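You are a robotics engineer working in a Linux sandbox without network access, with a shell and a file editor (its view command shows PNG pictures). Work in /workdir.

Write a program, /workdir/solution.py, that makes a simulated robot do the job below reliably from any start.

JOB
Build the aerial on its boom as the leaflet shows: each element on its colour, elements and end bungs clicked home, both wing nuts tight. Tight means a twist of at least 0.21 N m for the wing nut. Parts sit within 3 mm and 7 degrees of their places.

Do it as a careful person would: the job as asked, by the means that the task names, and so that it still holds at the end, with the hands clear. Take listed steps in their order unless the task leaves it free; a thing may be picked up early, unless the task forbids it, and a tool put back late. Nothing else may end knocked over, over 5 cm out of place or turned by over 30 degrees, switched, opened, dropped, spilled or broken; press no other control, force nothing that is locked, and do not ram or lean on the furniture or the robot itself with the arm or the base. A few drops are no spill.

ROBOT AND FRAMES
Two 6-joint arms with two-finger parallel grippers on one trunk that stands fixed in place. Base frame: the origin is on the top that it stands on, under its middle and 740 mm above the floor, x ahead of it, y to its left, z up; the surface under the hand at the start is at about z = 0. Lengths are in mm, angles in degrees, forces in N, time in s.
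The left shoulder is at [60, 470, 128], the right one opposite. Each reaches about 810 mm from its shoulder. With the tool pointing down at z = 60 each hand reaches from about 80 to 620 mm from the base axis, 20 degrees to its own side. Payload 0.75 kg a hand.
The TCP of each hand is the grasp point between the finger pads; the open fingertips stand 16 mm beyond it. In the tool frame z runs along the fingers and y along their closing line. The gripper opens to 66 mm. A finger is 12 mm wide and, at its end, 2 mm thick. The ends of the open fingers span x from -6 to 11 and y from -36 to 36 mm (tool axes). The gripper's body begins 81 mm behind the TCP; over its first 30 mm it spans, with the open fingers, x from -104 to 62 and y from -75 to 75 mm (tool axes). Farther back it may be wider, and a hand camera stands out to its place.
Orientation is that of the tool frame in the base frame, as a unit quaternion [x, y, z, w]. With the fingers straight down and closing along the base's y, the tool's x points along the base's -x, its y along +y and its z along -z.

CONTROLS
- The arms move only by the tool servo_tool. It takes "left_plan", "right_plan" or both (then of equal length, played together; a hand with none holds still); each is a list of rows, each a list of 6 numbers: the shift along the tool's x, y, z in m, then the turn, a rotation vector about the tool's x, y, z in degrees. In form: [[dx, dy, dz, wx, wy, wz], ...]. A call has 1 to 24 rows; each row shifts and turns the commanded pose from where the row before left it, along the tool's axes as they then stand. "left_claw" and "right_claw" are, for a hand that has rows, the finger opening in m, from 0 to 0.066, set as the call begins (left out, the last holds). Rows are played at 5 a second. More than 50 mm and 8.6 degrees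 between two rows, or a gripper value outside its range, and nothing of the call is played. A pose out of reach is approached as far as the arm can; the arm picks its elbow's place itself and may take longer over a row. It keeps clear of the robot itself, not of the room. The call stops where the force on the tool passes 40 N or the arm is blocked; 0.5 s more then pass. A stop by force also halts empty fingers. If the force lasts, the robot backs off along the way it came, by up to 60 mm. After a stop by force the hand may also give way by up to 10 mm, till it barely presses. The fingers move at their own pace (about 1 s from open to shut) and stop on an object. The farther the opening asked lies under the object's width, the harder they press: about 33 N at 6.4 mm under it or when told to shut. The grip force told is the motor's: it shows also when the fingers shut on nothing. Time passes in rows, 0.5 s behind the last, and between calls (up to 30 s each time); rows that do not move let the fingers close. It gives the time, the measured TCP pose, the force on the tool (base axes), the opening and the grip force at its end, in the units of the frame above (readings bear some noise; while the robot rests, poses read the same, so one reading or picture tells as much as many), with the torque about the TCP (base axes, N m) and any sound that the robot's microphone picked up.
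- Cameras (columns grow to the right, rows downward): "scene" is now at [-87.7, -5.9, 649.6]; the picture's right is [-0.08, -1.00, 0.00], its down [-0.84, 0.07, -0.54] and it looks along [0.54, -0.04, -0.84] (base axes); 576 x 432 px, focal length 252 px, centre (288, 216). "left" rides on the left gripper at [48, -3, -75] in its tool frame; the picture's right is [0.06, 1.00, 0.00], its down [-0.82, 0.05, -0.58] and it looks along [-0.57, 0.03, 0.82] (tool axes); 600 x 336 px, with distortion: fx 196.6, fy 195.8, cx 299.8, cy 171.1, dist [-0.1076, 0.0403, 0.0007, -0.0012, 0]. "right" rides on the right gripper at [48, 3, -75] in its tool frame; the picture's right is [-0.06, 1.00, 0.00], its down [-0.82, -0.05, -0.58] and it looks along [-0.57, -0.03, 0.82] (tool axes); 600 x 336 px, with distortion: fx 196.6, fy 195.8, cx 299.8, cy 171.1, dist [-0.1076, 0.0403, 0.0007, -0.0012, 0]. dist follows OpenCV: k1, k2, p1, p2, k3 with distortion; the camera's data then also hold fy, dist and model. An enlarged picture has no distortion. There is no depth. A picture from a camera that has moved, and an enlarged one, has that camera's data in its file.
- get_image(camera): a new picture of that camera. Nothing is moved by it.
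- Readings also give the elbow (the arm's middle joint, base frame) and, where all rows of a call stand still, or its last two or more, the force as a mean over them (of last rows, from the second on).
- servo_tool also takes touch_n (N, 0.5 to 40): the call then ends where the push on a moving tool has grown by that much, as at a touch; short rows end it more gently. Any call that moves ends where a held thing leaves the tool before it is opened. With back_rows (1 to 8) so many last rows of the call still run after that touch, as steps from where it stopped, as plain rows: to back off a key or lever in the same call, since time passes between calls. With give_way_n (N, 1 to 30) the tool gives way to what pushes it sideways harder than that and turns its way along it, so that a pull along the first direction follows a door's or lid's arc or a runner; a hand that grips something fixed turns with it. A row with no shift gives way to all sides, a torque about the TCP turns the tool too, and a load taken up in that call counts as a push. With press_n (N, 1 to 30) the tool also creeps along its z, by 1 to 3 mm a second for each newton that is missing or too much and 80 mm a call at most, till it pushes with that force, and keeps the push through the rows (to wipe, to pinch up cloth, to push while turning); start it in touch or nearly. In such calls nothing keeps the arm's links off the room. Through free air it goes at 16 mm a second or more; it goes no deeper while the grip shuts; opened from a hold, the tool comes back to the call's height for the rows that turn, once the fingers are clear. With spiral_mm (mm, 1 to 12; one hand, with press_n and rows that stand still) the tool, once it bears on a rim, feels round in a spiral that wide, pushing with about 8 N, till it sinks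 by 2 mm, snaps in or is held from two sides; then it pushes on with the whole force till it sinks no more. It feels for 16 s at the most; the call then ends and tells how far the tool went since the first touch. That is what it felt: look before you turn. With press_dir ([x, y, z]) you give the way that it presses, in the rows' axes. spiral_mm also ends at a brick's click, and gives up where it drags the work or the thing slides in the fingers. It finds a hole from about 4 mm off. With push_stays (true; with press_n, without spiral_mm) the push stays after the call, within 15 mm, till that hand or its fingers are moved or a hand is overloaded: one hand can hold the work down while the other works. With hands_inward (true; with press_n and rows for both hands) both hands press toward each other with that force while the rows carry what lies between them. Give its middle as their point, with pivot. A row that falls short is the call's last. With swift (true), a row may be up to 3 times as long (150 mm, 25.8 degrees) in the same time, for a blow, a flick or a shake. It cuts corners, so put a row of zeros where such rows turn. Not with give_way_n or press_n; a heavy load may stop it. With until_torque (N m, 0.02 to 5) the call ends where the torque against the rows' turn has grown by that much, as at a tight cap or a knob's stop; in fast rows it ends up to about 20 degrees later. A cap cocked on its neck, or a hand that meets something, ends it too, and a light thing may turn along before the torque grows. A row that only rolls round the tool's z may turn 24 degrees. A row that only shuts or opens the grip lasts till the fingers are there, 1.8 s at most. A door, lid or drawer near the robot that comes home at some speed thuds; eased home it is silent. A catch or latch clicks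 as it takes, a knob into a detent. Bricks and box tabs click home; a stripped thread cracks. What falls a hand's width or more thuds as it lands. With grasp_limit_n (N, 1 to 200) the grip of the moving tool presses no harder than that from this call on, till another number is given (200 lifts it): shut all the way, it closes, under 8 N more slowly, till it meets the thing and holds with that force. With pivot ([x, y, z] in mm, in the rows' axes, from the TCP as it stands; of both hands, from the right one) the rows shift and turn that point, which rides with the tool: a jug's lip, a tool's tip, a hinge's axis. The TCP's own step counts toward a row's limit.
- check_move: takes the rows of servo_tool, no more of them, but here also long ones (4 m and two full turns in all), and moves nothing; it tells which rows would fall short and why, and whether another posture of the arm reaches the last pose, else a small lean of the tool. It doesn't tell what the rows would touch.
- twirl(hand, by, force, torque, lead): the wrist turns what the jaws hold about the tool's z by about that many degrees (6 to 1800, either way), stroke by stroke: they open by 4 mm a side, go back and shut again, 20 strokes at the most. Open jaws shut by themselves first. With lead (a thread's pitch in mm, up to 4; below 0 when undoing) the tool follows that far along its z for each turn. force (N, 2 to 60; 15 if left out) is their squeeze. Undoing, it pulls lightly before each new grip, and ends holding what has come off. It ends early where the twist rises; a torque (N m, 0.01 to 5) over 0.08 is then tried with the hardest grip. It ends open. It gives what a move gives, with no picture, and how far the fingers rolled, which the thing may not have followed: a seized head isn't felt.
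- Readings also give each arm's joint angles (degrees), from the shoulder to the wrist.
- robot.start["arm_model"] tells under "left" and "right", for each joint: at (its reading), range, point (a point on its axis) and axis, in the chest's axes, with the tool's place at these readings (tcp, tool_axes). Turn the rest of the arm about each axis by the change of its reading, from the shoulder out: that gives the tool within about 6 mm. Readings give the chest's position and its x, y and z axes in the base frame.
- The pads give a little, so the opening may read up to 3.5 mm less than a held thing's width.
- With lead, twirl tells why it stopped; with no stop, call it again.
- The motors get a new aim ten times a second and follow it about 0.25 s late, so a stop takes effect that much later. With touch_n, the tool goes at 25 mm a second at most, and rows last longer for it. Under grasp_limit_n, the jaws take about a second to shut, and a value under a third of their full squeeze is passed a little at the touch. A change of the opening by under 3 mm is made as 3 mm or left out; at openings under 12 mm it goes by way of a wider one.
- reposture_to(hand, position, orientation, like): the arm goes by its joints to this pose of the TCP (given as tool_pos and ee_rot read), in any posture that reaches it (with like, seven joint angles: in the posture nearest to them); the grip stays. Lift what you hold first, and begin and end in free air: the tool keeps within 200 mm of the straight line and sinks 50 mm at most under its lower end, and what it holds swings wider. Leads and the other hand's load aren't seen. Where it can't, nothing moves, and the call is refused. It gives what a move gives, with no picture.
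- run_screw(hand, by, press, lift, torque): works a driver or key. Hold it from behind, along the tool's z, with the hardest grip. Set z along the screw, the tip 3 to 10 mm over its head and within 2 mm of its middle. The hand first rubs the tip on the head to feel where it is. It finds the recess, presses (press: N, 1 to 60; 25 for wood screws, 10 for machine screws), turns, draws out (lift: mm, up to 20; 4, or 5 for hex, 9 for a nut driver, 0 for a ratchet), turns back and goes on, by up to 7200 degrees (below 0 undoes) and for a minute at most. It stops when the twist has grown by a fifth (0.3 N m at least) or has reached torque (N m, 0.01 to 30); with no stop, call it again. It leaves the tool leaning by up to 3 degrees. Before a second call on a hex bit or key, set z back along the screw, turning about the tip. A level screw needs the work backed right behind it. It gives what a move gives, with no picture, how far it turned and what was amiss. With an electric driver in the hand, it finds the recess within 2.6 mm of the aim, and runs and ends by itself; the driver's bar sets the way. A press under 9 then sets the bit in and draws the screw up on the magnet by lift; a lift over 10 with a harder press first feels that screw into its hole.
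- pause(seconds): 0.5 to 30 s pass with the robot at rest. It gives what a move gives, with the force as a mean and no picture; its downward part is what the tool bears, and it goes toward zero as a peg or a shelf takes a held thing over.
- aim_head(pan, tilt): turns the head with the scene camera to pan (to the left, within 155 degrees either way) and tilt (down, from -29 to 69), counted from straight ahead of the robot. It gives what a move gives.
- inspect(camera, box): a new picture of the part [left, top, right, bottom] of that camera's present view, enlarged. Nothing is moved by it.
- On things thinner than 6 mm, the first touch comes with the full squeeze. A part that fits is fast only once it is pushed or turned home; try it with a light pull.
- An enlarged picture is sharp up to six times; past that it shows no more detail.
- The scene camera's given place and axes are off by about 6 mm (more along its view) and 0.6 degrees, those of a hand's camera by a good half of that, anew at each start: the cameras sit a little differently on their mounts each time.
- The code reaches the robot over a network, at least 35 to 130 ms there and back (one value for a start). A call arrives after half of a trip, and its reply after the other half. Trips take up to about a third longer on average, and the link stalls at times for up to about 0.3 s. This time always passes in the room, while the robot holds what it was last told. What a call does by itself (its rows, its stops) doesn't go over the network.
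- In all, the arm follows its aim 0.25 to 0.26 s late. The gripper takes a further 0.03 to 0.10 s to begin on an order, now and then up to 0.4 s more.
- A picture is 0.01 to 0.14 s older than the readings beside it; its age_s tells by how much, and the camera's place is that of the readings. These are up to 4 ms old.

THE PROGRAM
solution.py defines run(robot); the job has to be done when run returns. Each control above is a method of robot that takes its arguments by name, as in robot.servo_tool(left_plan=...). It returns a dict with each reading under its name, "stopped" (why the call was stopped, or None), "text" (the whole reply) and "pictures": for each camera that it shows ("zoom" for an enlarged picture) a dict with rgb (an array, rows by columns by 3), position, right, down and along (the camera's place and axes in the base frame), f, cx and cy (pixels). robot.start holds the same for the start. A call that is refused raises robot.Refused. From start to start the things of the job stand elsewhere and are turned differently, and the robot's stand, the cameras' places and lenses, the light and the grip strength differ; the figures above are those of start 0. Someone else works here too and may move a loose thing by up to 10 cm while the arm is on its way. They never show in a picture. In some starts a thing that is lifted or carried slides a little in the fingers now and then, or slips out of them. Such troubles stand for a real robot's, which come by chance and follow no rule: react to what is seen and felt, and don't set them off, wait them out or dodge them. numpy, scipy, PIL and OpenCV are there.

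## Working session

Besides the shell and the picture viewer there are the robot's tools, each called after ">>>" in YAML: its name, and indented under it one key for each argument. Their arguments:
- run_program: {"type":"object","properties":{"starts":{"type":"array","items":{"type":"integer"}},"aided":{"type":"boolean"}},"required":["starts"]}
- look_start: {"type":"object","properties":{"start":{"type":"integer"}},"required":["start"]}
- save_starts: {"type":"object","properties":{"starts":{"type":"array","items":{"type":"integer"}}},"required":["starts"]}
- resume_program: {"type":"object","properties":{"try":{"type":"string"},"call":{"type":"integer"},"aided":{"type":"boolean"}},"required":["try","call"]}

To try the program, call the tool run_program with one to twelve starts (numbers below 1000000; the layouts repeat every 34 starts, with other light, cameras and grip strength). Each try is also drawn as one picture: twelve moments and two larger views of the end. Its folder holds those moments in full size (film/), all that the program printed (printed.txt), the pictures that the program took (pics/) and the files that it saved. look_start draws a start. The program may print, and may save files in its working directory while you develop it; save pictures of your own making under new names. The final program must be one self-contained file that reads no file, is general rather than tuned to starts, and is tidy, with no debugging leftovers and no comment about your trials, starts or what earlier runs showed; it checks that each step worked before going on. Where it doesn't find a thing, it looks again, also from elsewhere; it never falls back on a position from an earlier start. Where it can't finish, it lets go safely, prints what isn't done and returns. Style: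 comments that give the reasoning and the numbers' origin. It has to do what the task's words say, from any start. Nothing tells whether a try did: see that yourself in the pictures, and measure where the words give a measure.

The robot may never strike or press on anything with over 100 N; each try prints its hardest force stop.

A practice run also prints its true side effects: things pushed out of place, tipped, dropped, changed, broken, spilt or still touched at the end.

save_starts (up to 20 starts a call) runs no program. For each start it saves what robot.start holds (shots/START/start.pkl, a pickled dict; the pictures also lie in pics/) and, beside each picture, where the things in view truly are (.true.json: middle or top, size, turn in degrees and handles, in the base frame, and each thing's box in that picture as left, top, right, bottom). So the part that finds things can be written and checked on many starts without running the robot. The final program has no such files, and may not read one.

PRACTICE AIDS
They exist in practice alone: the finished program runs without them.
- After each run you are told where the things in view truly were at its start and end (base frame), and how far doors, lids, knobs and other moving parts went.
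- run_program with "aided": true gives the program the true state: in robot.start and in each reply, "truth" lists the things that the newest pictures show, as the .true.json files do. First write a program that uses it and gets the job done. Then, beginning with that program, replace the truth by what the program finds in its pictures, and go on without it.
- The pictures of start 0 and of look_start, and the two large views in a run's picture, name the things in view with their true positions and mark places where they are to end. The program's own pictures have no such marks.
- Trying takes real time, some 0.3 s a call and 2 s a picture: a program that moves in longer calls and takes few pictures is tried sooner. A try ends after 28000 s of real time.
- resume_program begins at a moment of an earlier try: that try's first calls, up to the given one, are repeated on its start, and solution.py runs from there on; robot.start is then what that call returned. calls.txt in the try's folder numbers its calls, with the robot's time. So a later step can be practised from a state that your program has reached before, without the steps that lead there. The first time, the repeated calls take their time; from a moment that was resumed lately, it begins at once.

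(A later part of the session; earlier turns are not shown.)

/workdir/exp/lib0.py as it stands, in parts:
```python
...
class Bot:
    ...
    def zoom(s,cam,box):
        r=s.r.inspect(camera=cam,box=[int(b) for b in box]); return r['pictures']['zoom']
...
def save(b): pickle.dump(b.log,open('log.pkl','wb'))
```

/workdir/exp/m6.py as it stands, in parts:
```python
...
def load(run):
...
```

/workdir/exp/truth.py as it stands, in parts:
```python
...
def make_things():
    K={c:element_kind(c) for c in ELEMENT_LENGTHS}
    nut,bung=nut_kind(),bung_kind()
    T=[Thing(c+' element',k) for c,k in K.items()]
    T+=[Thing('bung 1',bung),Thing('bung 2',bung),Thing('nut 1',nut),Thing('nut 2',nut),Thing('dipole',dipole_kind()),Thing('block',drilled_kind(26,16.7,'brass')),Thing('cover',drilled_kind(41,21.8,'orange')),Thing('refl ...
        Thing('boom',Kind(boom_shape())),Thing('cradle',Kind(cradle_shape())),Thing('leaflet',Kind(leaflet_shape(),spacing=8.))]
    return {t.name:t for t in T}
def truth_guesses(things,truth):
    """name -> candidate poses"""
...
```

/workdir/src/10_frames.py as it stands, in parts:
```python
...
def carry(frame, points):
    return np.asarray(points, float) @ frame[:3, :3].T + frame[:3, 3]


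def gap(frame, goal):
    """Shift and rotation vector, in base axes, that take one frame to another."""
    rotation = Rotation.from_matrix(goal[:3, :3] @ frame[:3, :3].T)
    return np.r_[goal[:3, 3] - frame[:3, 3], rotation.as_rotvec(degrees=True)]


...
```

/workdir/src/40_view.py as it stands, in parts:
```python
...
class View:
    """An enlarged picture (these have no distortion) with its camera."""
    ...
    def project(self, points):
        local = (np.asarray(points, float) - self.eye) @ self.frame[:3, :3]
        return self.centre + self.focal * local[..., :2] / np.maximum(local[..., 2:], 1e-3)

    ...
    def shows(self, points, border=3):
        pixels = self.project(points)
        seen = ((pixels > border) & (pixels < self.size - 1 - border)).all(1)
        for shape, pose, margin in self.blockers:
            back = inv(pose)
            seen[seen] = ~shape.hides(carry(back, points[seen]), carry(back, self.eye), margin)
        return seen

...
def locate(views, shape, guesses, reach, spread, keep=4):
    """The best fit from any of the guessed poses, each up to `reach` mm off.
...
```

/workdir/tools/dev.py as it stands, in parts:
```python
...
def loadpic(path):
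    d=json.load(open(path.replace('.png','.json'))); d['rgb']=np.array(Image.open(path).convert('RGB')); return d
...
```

>>> run_program:
  starts: [1,6,14,15,16,17,18,19]
  aided: true

```text
start 1: the program ran to its end; ended at 13 s after 15 calls; force stops 0; side effects: none; picture: runs/023_start1/film.png
truly, at the start (base frame, mm): loop dipole middle [275.0, 403.0, 9.0], turned 96.0 degrees; brass matching block middle [514.0, 45.0, 9.0], turned 49.0 degrees; orange rain cover middle [295.0, 19.0, 11.0], turned 17.0 degrees; three-rod reflector middle [376.0, 294.0, 42.0], turned 90.0 degrees; red element middle [320.0, -521.0, 9.0], turned -48.0 degrees; yellow element middle [463.0, -284.0, 9.0], turned 83.0 degrees; green element middle [431.0, -28.0, 9.0], turned 3.0 degrees; blue element middle [109.0, -229.0, 9.0], turned 14.0 degrees; white element middle [161.0, -27.0, 9.0], turned -113.0 degrees; wing nut middle [367.0, -382.0, 7.0], turned 75.0 degrees; wing nut middle [459.0, -346.0, 7.0], turned 144.0 degrees; black end bung middle [315.0, 187.0, 12.0], turned -113.0 degrees; black end bung middle [237.0, 70.0, 12.0], turned -109.0 degrees; aerial boom middle [378.0, -10.0, 56.0], turned -90.0 degrees; leaflet middle [676.0, -3.0, 133.0], turned -92.0 degrees
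truly, at the end (base frame, mm): loop dipole middle [275.0, 403.0, 9.0], turned 96.0 degrees; brass matching block middle [514.0, 45.0, 9.0], turned 49.0 degrees; orange rain cover middle [295.0, 19.0, 11.0], turned 17.0 degrees; three-rod reflector middle [376.0, 294.0, 42.0], turned 90.0 degrees; red element middle [320.0, -521.0, 9.0], turned -48.0 degrees; yellow element middle [463.0, -284.0, 9.0], turned 83.0 degrees; green element middle [431.0, -28.0, 9.0], turned 3.0 degrees; blue element middle [109.0, -229.0, 9.0], turned 14.0 degrees; white element middle [161.0, -27.0, 9.0], turned -113.0 degrees; wing nut middle [367.0, -382.0, 7.0], turned 75.0 degrees; wing nut middle [459.0, -346.0, 7.0], turned 144.0 degrees; black end bung middle [315.0, 187.0, 12.0], turned -113.0 degrees; black end bung middle [237.0, 70.0, 12.0], turned -109.0 degrees

start 6: the program ran to its end; ended at 13 s after 15 calls; force stops 0; side effects: none; picture: runs/023_start6/film.png
truly, at the start (base frame, mm): loop dipole middle [236.0, 354.0, 9.0], turned -63.0 degrees; brass matching block middle [526.0, -126.0, 9.0], turned 141.0 degrees; orange rain cover middle [289.0, -228.0, 11.0], turned 48.0 degrees; three-rod reflector middle [396.0, 195.0, 42.0], turned -90.0 degrees; red element middle [265.0, -451.0, 9.0], turned -100.0 degrees; yellow element middle [548.0, -354.0, 9.0], turned -91.0 degrees; green element middle [479.0, -274.0, 9.0], turned -118.0 degrees; blue element middle [502.0, -614.0, 9.0], turned 169.0 degrees; white element middle [162.0, -266.0, 9.0], turned 16.0 degrees; wing nut middle [267.0, -333.0, 7.0], turned 107.0 degrees; wing nut middle [472.0, -192.0, 7.0], turned -116.0 degrees; black end bung middle [162.0, -80.0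, 12.0], turned -129.0 degrees; black end bung middle [311.0, -79.0, 12.0], turned -120.0 degrees; aerial boom middle [378.0, -110.0, 56.0], turned -90.0 degrees; leaflet middle [669.0, -62.0, 133.0], turned -89.0 degrees
truly, at the end (base frame, mm): loop dipole middle [236.0, 354.0, 9.0], turned -63.0 degrees; brass matching block middle [526.0, -126.0, 9.0], turned 141.0 degrees; orange rain cover middle [289.0, -228.0, 11.0], turned 48.0 degrees; three-rod reflector middle [396.0, 195.0, 42.0], turned -90.0 degrees; red element middle [265.0, -451.0, 9.0], turned -100.0 degrees; yellow element middle [548.0, -354.0, 9.0], turned -91.0 degrees; green element middle [479.0, -274.0, 9.0], turned -118.0 degrees; blue element middle [502.0, -614.0, 9.0], turned 169.0 degrees; white element middle [162.0, -266.0, 9.0], turned 16.0 degrees; wing nut middle [267.0, -333.0, 7.0], turned 107.0 degrees; wing nut middle [472.0, -192.0, 7.0], turned -116.0 degrees; black end bung middle [162.0, -80.0, 12.0], turned -129.0 degrees; black end bung middle [311.0, -79.0, 12.0], turned -120.0 degrees; electric cross screwdriver middle [368.0, 769.0, 159.0], turned 0.0 degrees; way bar (green end pushed in: it drives in; red: o middle [368.0, 764.0, 108.0], slid to 5.0 (shut -5.0, open 5.0); tool block middle [368.0, 770.0, 35.0], turned 0.0 degrees
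truly, parts that move: way bar (green end pushed in: it drives in; red: o slides from -5 (shut) to 5 (open) mm: 5 at the start, 5 to 5 on the way, 5 at the end

start 14: the program ran to its end; ended at 14 s after 16 calls; force stops 0; side effects: none; picture: runs/023_start14/film.png
truly, at the start (base frame, mm): 
truly, at the end (base frame, mm):

start 15: the program ran to its end; ended at 14 s after 15 calls; force stops 0; side effects: none; picture: runs/023_start15/film.png
truly, at the start (base frame, mm): loop dipole middle [366.0, 396.0, 9.0], turned 109.0 degrees; brass matching block middle [145.0, -63.0, 9.0], turned -114.0 degrees; orange rain cover middle [205.0, -12.0, 11.0], turned 37.0 degrees; three-rod reflector middle [432.0, 260.0, 42.0], turned 92.0 degrees; red element middle [44.0, -206.0, 9.0], turned -107.0 degrees; yellow element middle [344.0, -287.0, 9.0], turned 178.0 degrees; green element middle [394.0, -257.0, 9.0], turned 179.0 degrees; blue element middle [217.0, -264.0, 9.0], turned -147.0 degrees; white element middle [230.0, -422.0, 9.0], turned -132.0 degrees; wing nut middle [457.0, -347.0, 7.0], turned -137.0 degrees; wing nut middle [445.0, -410.0, 7.0], turned 158.0 degrees; black end bung middle [95.0, -67.0, 12.0], turned -127.0 degrees; black end bung middle [208.0, 110.0, 12.0], turned -117.0 degrees; aerial boom middle [278.0, -60.0, 56.0], turned -90.0 degrees; leaflet middle [535.0, -45.0, 133.0], turned -89.0 degrees
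truly, at the end (base frame, mm): loop dipole middle [366.0, 396.0, 9.0], turned 109.0 degrees; brass matching block middle [145.0, -63.0, 9.0], turned -114.0 degrees; orange rain cover middle [205.0, -12.0, 11.0], turned 37.0 degrees; three-rod reflector middle [432.0, 260.0, 42.0], turned 92.0 degrees; red element middle [44.0, -206.0, 9.0], turned -107.0 degrees; yellow element middle [344.0, -287.0, 9.0], turned 178.0 degrees; green element middle [394.0, -257.0, 9.0], turned 179.0 degrees; blue element middle [217.0, -264.0, 9.0], turned -147.0 degrees; white element middle [230.0, -422.0, 9.0], turned -132.0 degrees; wing nut middle [457.0, -347.0, 7.0], turned -137.0 degrees; wing nut middle [445.0, -410.0, 7.0], turned 158.0 degrees; black end bung middle [95.0, -67.0, 12.0], turned -127.0 degrees; black end bung middle [208.0, 110.0, 12.0], turned -117.0 degrees; tool block middle [268.0, 820.0, 35.0], turned 0.0 degrees

start 16: the program ran to its end; ended at 14 s after 15 calls; force stops 0; side effects: none; picture: runs/023_start16/film.png
truly, at the start (base frame, mm): loop dipole middle [166.0, 268.0, 9.0], turned -4.0 degrees; brass matching block middle [469.0, 215.0, 9.0], turned 87.0 degrees; orange rain cover middle [156.0, -302.0, 11.0], turned -71.0 degrees; three-rod reflector middle [493.0, 352.0, 42.0], turned -72.0 degrees; red element middle [463.0, -505.0, 9.0], turned -105.0 degrees; yellow element middle [362.0, -303.0, 12.0], turned -93.0 degrees; green element middle [595.0, -321.0, 9.0], turned 13.0 degrees; blue element middle [236.0, -508.0, 9.0], turned 9.0 degrees; white element middle [439.0, -384.0, 9.0], turned 68.0 degrees; wing nut middle [318.0, -162.0, 7.0], turned -38.0 degrees; wing nut middle [103.0, -97.0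, 7.0], turned -141.0 degrees; black end bung middle [250.0, 110.0, 12.0], turned -123.0 degrees; black end bung middle [202.0, -23.0, 12.0], turned -108.0 degrees; aerial boom middle [378.0, -10.0, 56.0], turned -90.0 degrees; leaflet middle [656.0, 30.0, 133.0], turned -94.0 degrees
truly, at the end (base frame, mm): loop dipole middle [166.0, 268.0, 9.0], turned -4.0 degrees; brass matching block middle [469.0, 215.0, 9.0], turned 87.0 degrees; orange rain cover middle [156.0, -302.0, 11.0], turned -71.0 degrees; three-rod reflector middle [493.0, 352.0, 42.0], turned -72.0 degrees; red element middle [463.0, -505.0, 9.0], turned -105.0 degrees; yellow element middle [362.0, -303.0, 12.0], turned -93.0 degrees; green element middle [595.0, -321.0, 9.0], turned 13.0 degrees; blue element middle [236.0, -508.0, 9.0], turned 9.0 degrees; white element middle [439.0, -384.0, 9.0], turned 68.0 degrees; wing nut middle [318.0, -162.0, 7.0], turned -38.0 degrees; wing nut middle [103.0, -97.0, 7.0], turned -141.0 degrees; black end bung middle [250.0, 110.0, 12.0], turned -123.0 degrees; black end bung middle [202.0, -23.0, 12.0], turned -108.0 degrees

start 17: the program ran to its end; ended at 14 s after 15 calls; force stops 0; side effects: none; picture: runs/023_start17/film.png
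truly, at the start (base frame, mm): loop dipole middle [337.0, 283.0, 9.0], turned 91.0 degrees; brass matching block middle [178.0, -251.0, 9.0], turned -174.0 degrees; orange rain cover middle [172.0, -322.0, 11.0], turned 95.0 degrees; three-rod reflector middle [299.0, 116.0, 42.0], turned -4.0 degrees; red element middle [353.0, -502.0, 9.0], turned 83.0 degrees; yellow element middle [457.0, -407.0, 9.0], turned -75.0 degrees; green element middle [502.0, -148.0, 9.0], turned 172.0 degrees; blue element middle [349.0, -637.0, 9.0], turned -27.0 degrees; white element middle [449.0, -210.0, 9.0], turned -3.0 degrees; wing nut middle [163.0, -103.0, 7.0], turned -45.0 degrees; wing nut middle [310.0, -216.0, 7.0], turned 102.0 degrees; black end bung middle [273.0, -94.0, 12.0], turned -111.0 degrees; black end bung middle [206.0, -49.0, 12.0], turned -95.0 degrees; aerial boom middle [378.0, -110.0, 56.0], turned -90.0 degrees; leaflet middle [680.0, -120.0, 133.0], turned -90.0 degrees
truly, at the end (base frame, mm): loop dipole middle [337.0, 283.0, 9.0], turned 91.0 degrees; brass matching block middle [178.0, -251.0, 9.0], turned -174.0 degrees; orange rain cover middle [172.0, -322.0, 11.0], turned 95.0 degrees; three-rod reflector middle [299.0, 116.0, 42.0], turned -4.0 degrees; red element middle [353.0, -502.0, 9.0], turned 83.0 degrees; yellow element middle [457.0, -407.0, 9.0], turned -75.0 degrees; green element middle [502.0, -148.0, 9.0], turned 172.0 degrees; blue element middle [349.0, -637.0, 9.0], turned -27.0 degrees; white element middle [449.0, -210.0, 9.0], turned -3.0 degrees; wing nut middle [163.0, -103.0, 7.0], turned -45.0 degrees; wing nut middle [310.0, -216.0, 7.0], turned 102.0 degrees; black end bung middle [273.0, -94.0, 12.0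], turned -111.0 degrees; black end bung middle [206.0, -49.0, 12.0], turned -95.0 degrees; electric cross screwdriver middle [368.0, 769.0, 159.0], turned 0.0 degrees; way bar (green end pushed in: it drives in; red: o middle [368.0, 764.0, 108.0], slid to 5.0 (shut -5.0, open 5.0); tool block middle [368.0, 770.0, 35.0], turned 0.0 degrees
truly, parts that move: way bar (green end pushed in: it drives in; red: o slides from -5 (shut) to 5 (open) mm: 5 at the start, 5 to 5 on the way, 5 at the end

start 18: the program ran to its end; ended at 14 s after 15 calls; force stops 0; side effects: none; picture: runs/023_start18/film.png
truly, at the start (base frame, mm): 
truly, at the end (base frame, mm):

start 19: the program ran to its end; ended at 14 s after 16 calls; force stops 0; side effects: none; picture: runs/023_start19/film.png
truly, at the start (base frame, mm): loop dipole middle [464.0, 400.0, 9.0], turned 64.0 degrees; brass matching block middle [253.0, -204.0, 9.0], turned 33.0 degrees; orange rain cover middle [307.0, 139.0, 11.0], turned -49.0 degrees; three-rod reflector middle [291.0, 240.0, 42.0], turned 87.0 degrees; red element middle [376.0, -643.0, 9.0], turned 6.0 degrees; yellow element middle [382.0, -389.0, 9.0], turned 64.0 degrees; green element middle [332.0, -478.0, 9.0], turned -98.0 degrees; blue element middle [531.0, -588.0, 9.0], turned -165.0 degrees; white element middle [205.0, -473.0, 9.0], turned 15.0 degrees; wing nut middle [437.0, -275.0, 7.0], turned -111.0 degrees; wing nut middle [120.0, -277.0, 7.0], turned -94.0 degrees; black end bung middle [315.0, 29.0, 12.0], turned -74.0 degrees; black end bung middle [259.0, -69.0, 12.0], turned -64.0 degrees; aerial boom middle [378.0, -110.0, 56.0], turned -90.0 degrees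; leaflet middle [623.0, -141.0, 133.0], turned -100.0 degrees
truly, at the end (base frame, mm): loop dipole middle [464.0, 400.0, 9.0], turned 64.0 degrees; brass matching block middle [253.0, -204.0, 9.0], turned 33.0 degrees; orange rain cover middle [307.0, 139.0, 11.0], turned -49.0 degrees; three-rod reflector middle [291.0, 240.0, 42.0], turned 87.0 degrees; red element middle [376.0, -643.0, 9.0], turned 6.0 degrees; yellow element middle [382.0, -389.0, 9.0], turned 64.0 degrees; green element middle [332.0, -478.0, 9.0], turned -98.0 degrees; blue element middle [531.0, -588.0, 9.0], turned -165.0 degrees; white element middle [205.0, -473.0, 9.0], turned 15.0 degrees; wing nut middle [437.0, -275.0, 7.0], turned -111.0 degrees; wing nut middle [120.0, -277.0, 7.0], turned -94.0 degrees; black end bung middle [315.0, 29.0, 12.0], turned -74.0 degrees; black end bung middle [259.0, -69.0, 12.0], turned -64.0 degrees; tool block middle [368.0, 770.0, 35.0], turned 0.0 degrees
```

```bash
cd /workdir; ls runs/022_start0/pics/*.png; python3 - <<'E'
from PIL import Image
import glob
fs=[sorted(glob.glob(f'/workdir/runs/022_start{n}/pics/*scene.png'))[-1] for n in (0,2,3,4,5,7,8,9,10)]
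s=Image.new('RGB',(576*3,330*3))
for k,f in enumerate(fs): s.paste(Image.open(f).crop((0,40,576,370)),(576*(k%3),330*(k//3)))
s.save('/tmp/s.png')
E
```

```text
runs/022_start0/pics/000_left.png
runs/022_start0/pics/000_right.png
runs/022_start0/pics/000_scene.png
runs/022_start0/pics/008_scene.png
runs/022_start0/pics/009_zoom.png
runs/022_start0/pics/010_zoom.png
runs/022_start0/pics/011_zoom.png
runs/022_start0/pics/012_zoom.png
runs/022_start0/pics/013_zoom.png
runs/022_start0/pics/014_zoom.png
runs/022_start0/pics/015_zoom.png
runs/022_start0/pics/016_zoom.png
runs/022_start0/pics/017_zoom.png
```

View /tmp/s.png

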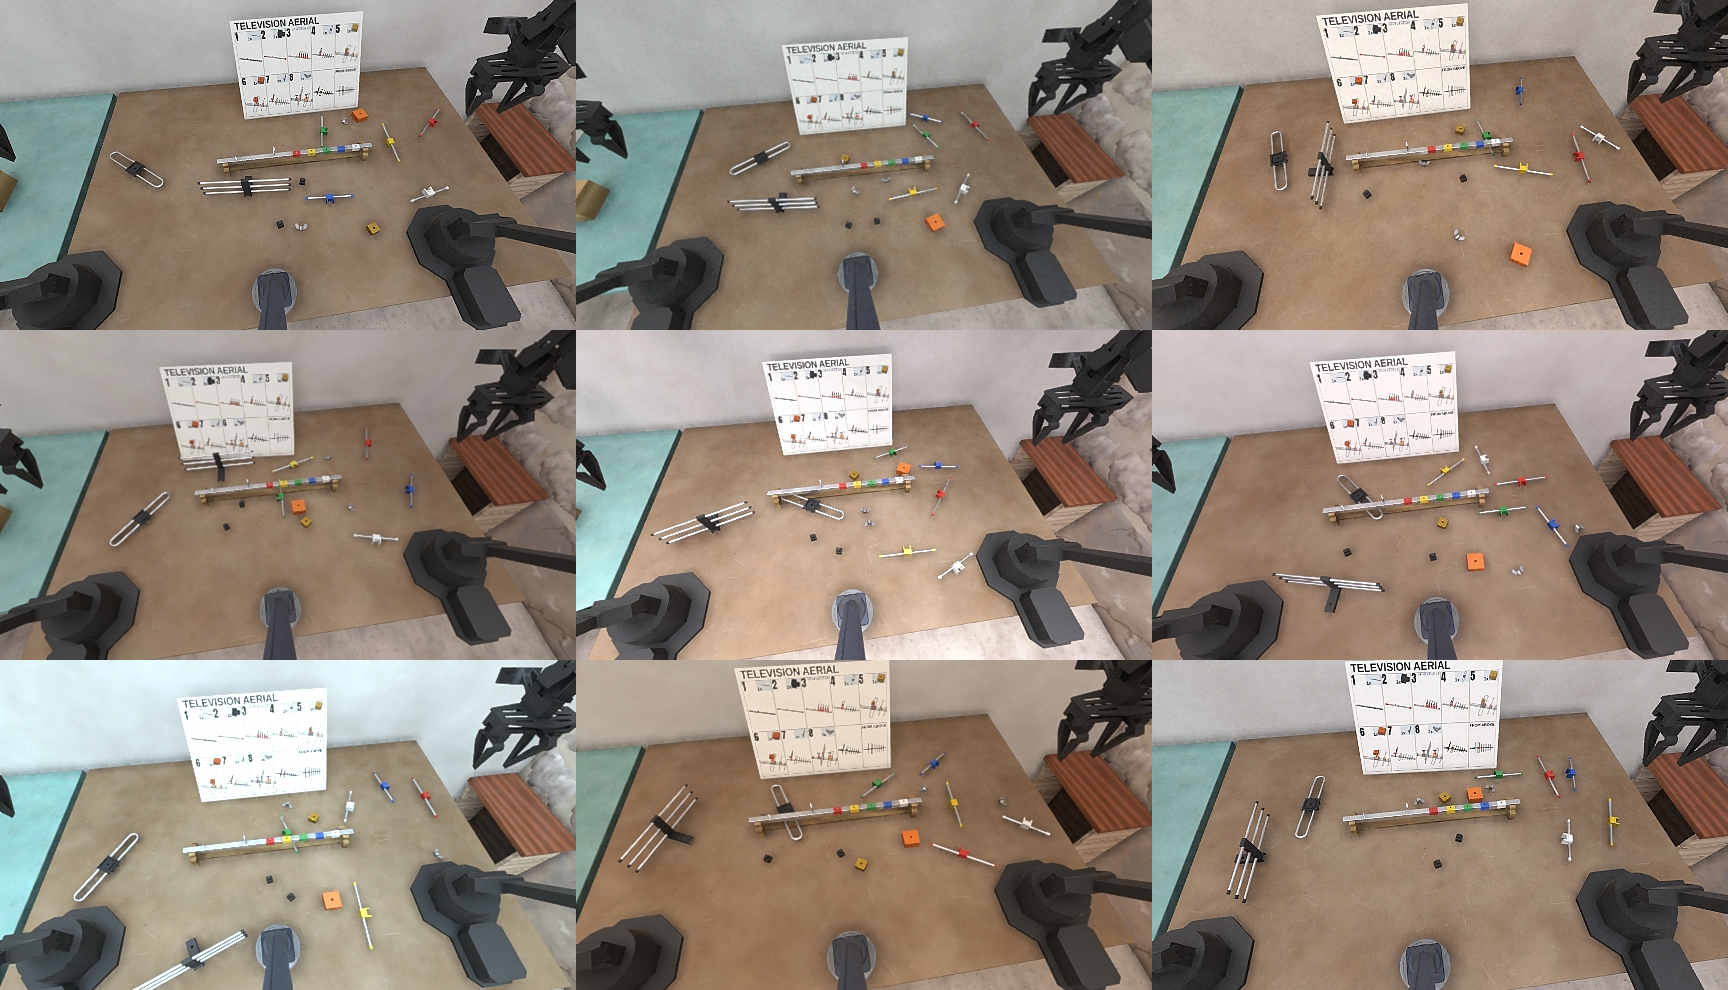

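```bash
cd /workdir; python3 - <<'E'
from PIL import Image
import glob
def z(n,k): return sorted(glob.glob(f'/workdir/runs/02[23]_start{n}/pics/*zoom.png'))[k]
fs=[z(3,2),z(9,2),z(10,2),z(4,1),z(8,2),z(7,1)]
s=Image.new('RGB',(576*3,432*2))
for k,f in enumerate(fs): im=Image.open(f); print(im.size); s.paste(im,(576*(k%3),432*(k//3)))
s.save('/tmp/s.png')
E
cat runs/022_start3/pics/*_scene.json | tr -d '\n ' | cut -c1-900
```

```text
(576, 432)
(576, 432)
(576, 432)
(576, 432)
(576, 432)
(576, 432)
{"position":[-95.9,-10.9,642.2],"right":[-0.1691,-0.9856,0.0],"down":[-0.8828,0.1515,-0.4446],"along":[0.4382,-0.0752,-0.8957],"f":265.9,"cx":288.0,"cy":216.0,"age_s":0.047}{"position":[-88.7,-10.0,648.8],"right":[-0.139,-0.9903,0.0],"down":[-0.8403,0.118,-0.5291],"along":[0.524,-0.0736,-0.8486],"f":265.9,"cx":288.0,"cy":216.0,"age_s":0.026}
```

View /tmp/s.png

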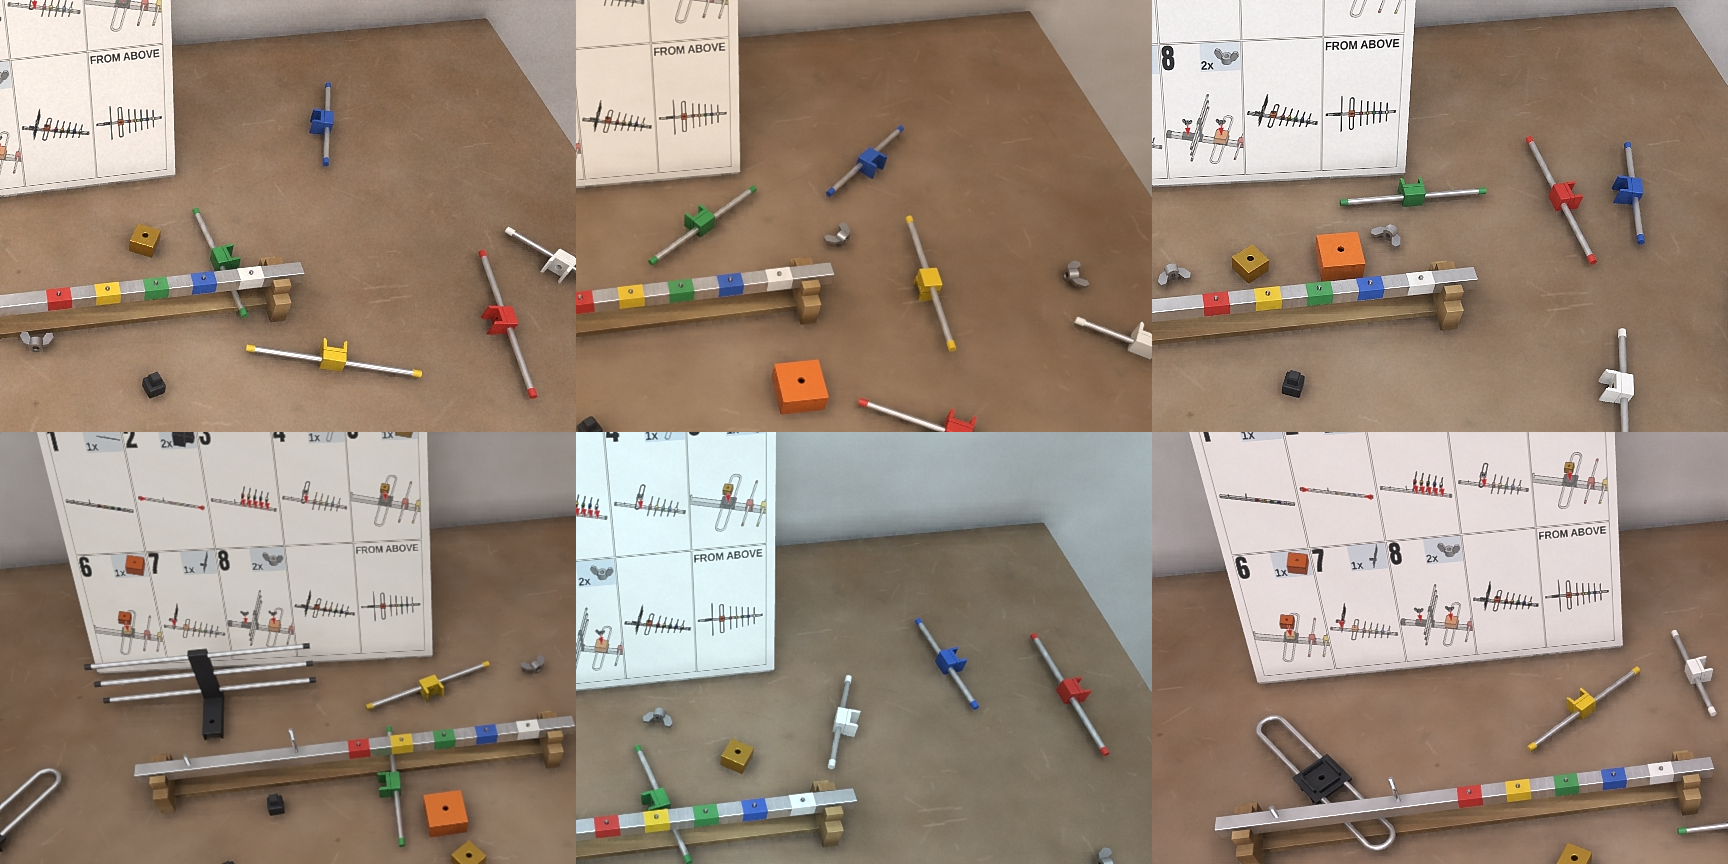

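```bash
cd /workdir; cat > exp/c1.py <<'E'
exec(open('/workdir/tools/dev.py').read()); exec(open('/workdir/exp/truth.py').read())
things=make_things(); S=collections.defaultdict(list)
for st in (1,6,15,16,17,19):
    G=truth_guesses(things,json.load(open(f'/workdir/shots/{st}/pics/000_scene.true.json'))['things'])
    V=[View(loadpic(f)) for f in sorted(glob.glob(f'/workdir/runs/023_start{st}/pics/*zoom.png'))]
    grid=np.array(list(itertools.product(range(100,501,20),range(-500,301,20),[0.])))
    out=[]
    for k,g in G.items():
        if k in('leaflet','boom'): continue
        sh=things[k].shape
        v=max(V[:8],key=lambda v:np.minimum(v.project(g[0][:3,3]),v.size-v.project(g[0][:3,3])).min())
        f=locate([v],sh,g,25,(10,10,2,2,2,3))
        L=np.log(cv2.GaussianBlur(v.rgb.astype(np.float32),(0,0),1)+8); F=np.dstack([L[...,0]-L[...,1],L[...,2]-L[...,1],L.mean(2)])
        px=v.project(grid[v.shows(grid)]).astype(int); T=np.median(F[px[:,1],px[:,0]],0); S['table'].append(F[px[:,1],px[:,0]]-T)
        out.append((k[:6],gap(g[0],f.pose)[:2].round(0).tolist()))
        if f.support<.4 and k!='cradle': continue
        for paint in set(sh.paints):
            m=np.zeros(v.rgb.shape[:2],np.uint8)
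            for s,p in zip(sh.solids,sh.paints):
                if p==paint: cv2.fillConvexPoly(m,cv2.convexHull(v.project(carry(f.pose,s)).round().astype(np.int32)),1)
            m=cv2.erode(m,np.ones((4,4)))>0
            S[paint].append(F[m]-T)
    print(st,T,out[::3])
for k,v in S.items():
    a=np.vstack(v); print(k.ljust(7),len(v),'p10',np.percentile(a,10,0),'med',np.median(a,0),'p90',np.percentile(a,90,0),'sd of medians',np.std([np.median(x,0) for x in v if len(x)],0))
E
python3 exp/c1.py
```

```text
1 [ 0.13 -0.13  4.76] [('dipole', [1.0, 5.0]), ('reflec', [4.0, 5.0]), ('green ', [-5.0, -9.0]), ('nut 1', [7.0, -0.0]), ('bung 2', [4.0, 3.0])]
6 [ 0.16 -0.2   4.89] [('dipole', [-6.0, 2.0]), ('reflec', [-5.0, 0.0]), ('green ', [5.0, 19.0]), ('nut 1', [-6.0, -3.0]), ('bung 2', [-5.0, -1.0])]
15 [ 0.16 -0.14  4.96] [('dipole', [-7.0, -11.0]), ('reflec', [-6.0, -8.0]), ('green ', [19.0, 1.0]), ('nut 1', [-6.0, 3.0]), ('bung 2', [-3.0, -5.0])]
16 [ 0.21 -0.2   4.76] [('dipole', [-10.0, 9.0]), ('reflec', [-10.0, 9.0]), ('green ', [-33.0, -0.0]), ('nut 1', [-9.0, 6.0]), ('bung 2', [-10.0, 7.0])]
17 [ 0.16 -0.19  5.05] [('dipole', [0.0, -15.0]), ('reflec', [0.0, -14.0]), ('green ', [24.0, -18.0]), ('nut 1', [0.0, -12.0]), ('bung 2', [-0.0, -12.0])]
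19 [ 0.15 -0.19  4.89] [('dipole', [4.0, 3.0]), ('reflec', [4.0, 1.0]), ('green ', [8.0, 24.0]), ('nut 1', [5.0, -1.0]), ('bung 2', [4.0, 1.0])]
table   84 p10 [-0.03 -0.03 -0.23] med [0. 0. 0.] p90 [0.02 0.04 0.12] sd of medians [0. 0. 0.]
rod     42 p10 [-0.16  0.11 -0.56] med [-0.13  0.16  0.19] p90 [-0.08  0.19  0.43] sd of medians [0.02 0.02 0.12]
black   24 p10 [-0.17  0.14 -1.17] med [-0.15  0.2  -0.77] p90 [-0.08  0.22 -0.5 ] sd of medians [0.01 0.01 0.11]
brass   6 p10 [ 0.06 -0.76 -0.79] med [ 0.09 -0.63 -0.21] p90 [ 0.2  -0.52  0.02] sd of medians [0.02 0.02 0.11]
orange  6 p10 [ 0.22 -0.53 -0.57] med [ 0.38 -0.42 -0.01] p90 [ 0.5  -0.31  0.05] sd of medians [0.08 0.07 0.03]
red     6 p10 [ 0.58  0.02 -0.89] med [ 0.87  0.08 -0.36] p90 [ 1.03  0.14 -0.02] sd of medians [0.07 0.02 0.18]
yellow  6 p10 [-0.03 -1.09 -0.59] med [ 0.01 -0.93 -0.05] p90 [ 0.05 -0.46  0.18] sd of medians [0.01 0.03 0.16]
green   6 p10 [-0.89 -0.38 -0.93] med [-0.8  -0.34 -0.43] p90 [-0.51 -0.2  -0.14] sd of medians [0.03 0.01 0.11]
blue    6 p10 [-0.61  0.57 -0.89] med [-0.52  0.73 -0.25] p90 [-0.31  0.79  0.02] sd of medians [0.01 0.05 0.17]
white   6 p10 [-0.16  0.11  0.15] med [-0.14  0.15  0.42] p90 [-0.11  0.18  0.61] sd of medians [0.01 0.02 0.07]
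steel   12 p10 [-0.17  0.13 -0.28] med [-0.14  0.17  0.11] p90 [-0.09  0.2   0.58] sd of medians [0.02 0.01 0.18]
wood    6 p10 [-0.16 -0.15 -0.46] med [-0.   -0.01 -0.11] p90 [0.06 0.18 0.41] sd of medians [0.07 0.11 0.14]
```

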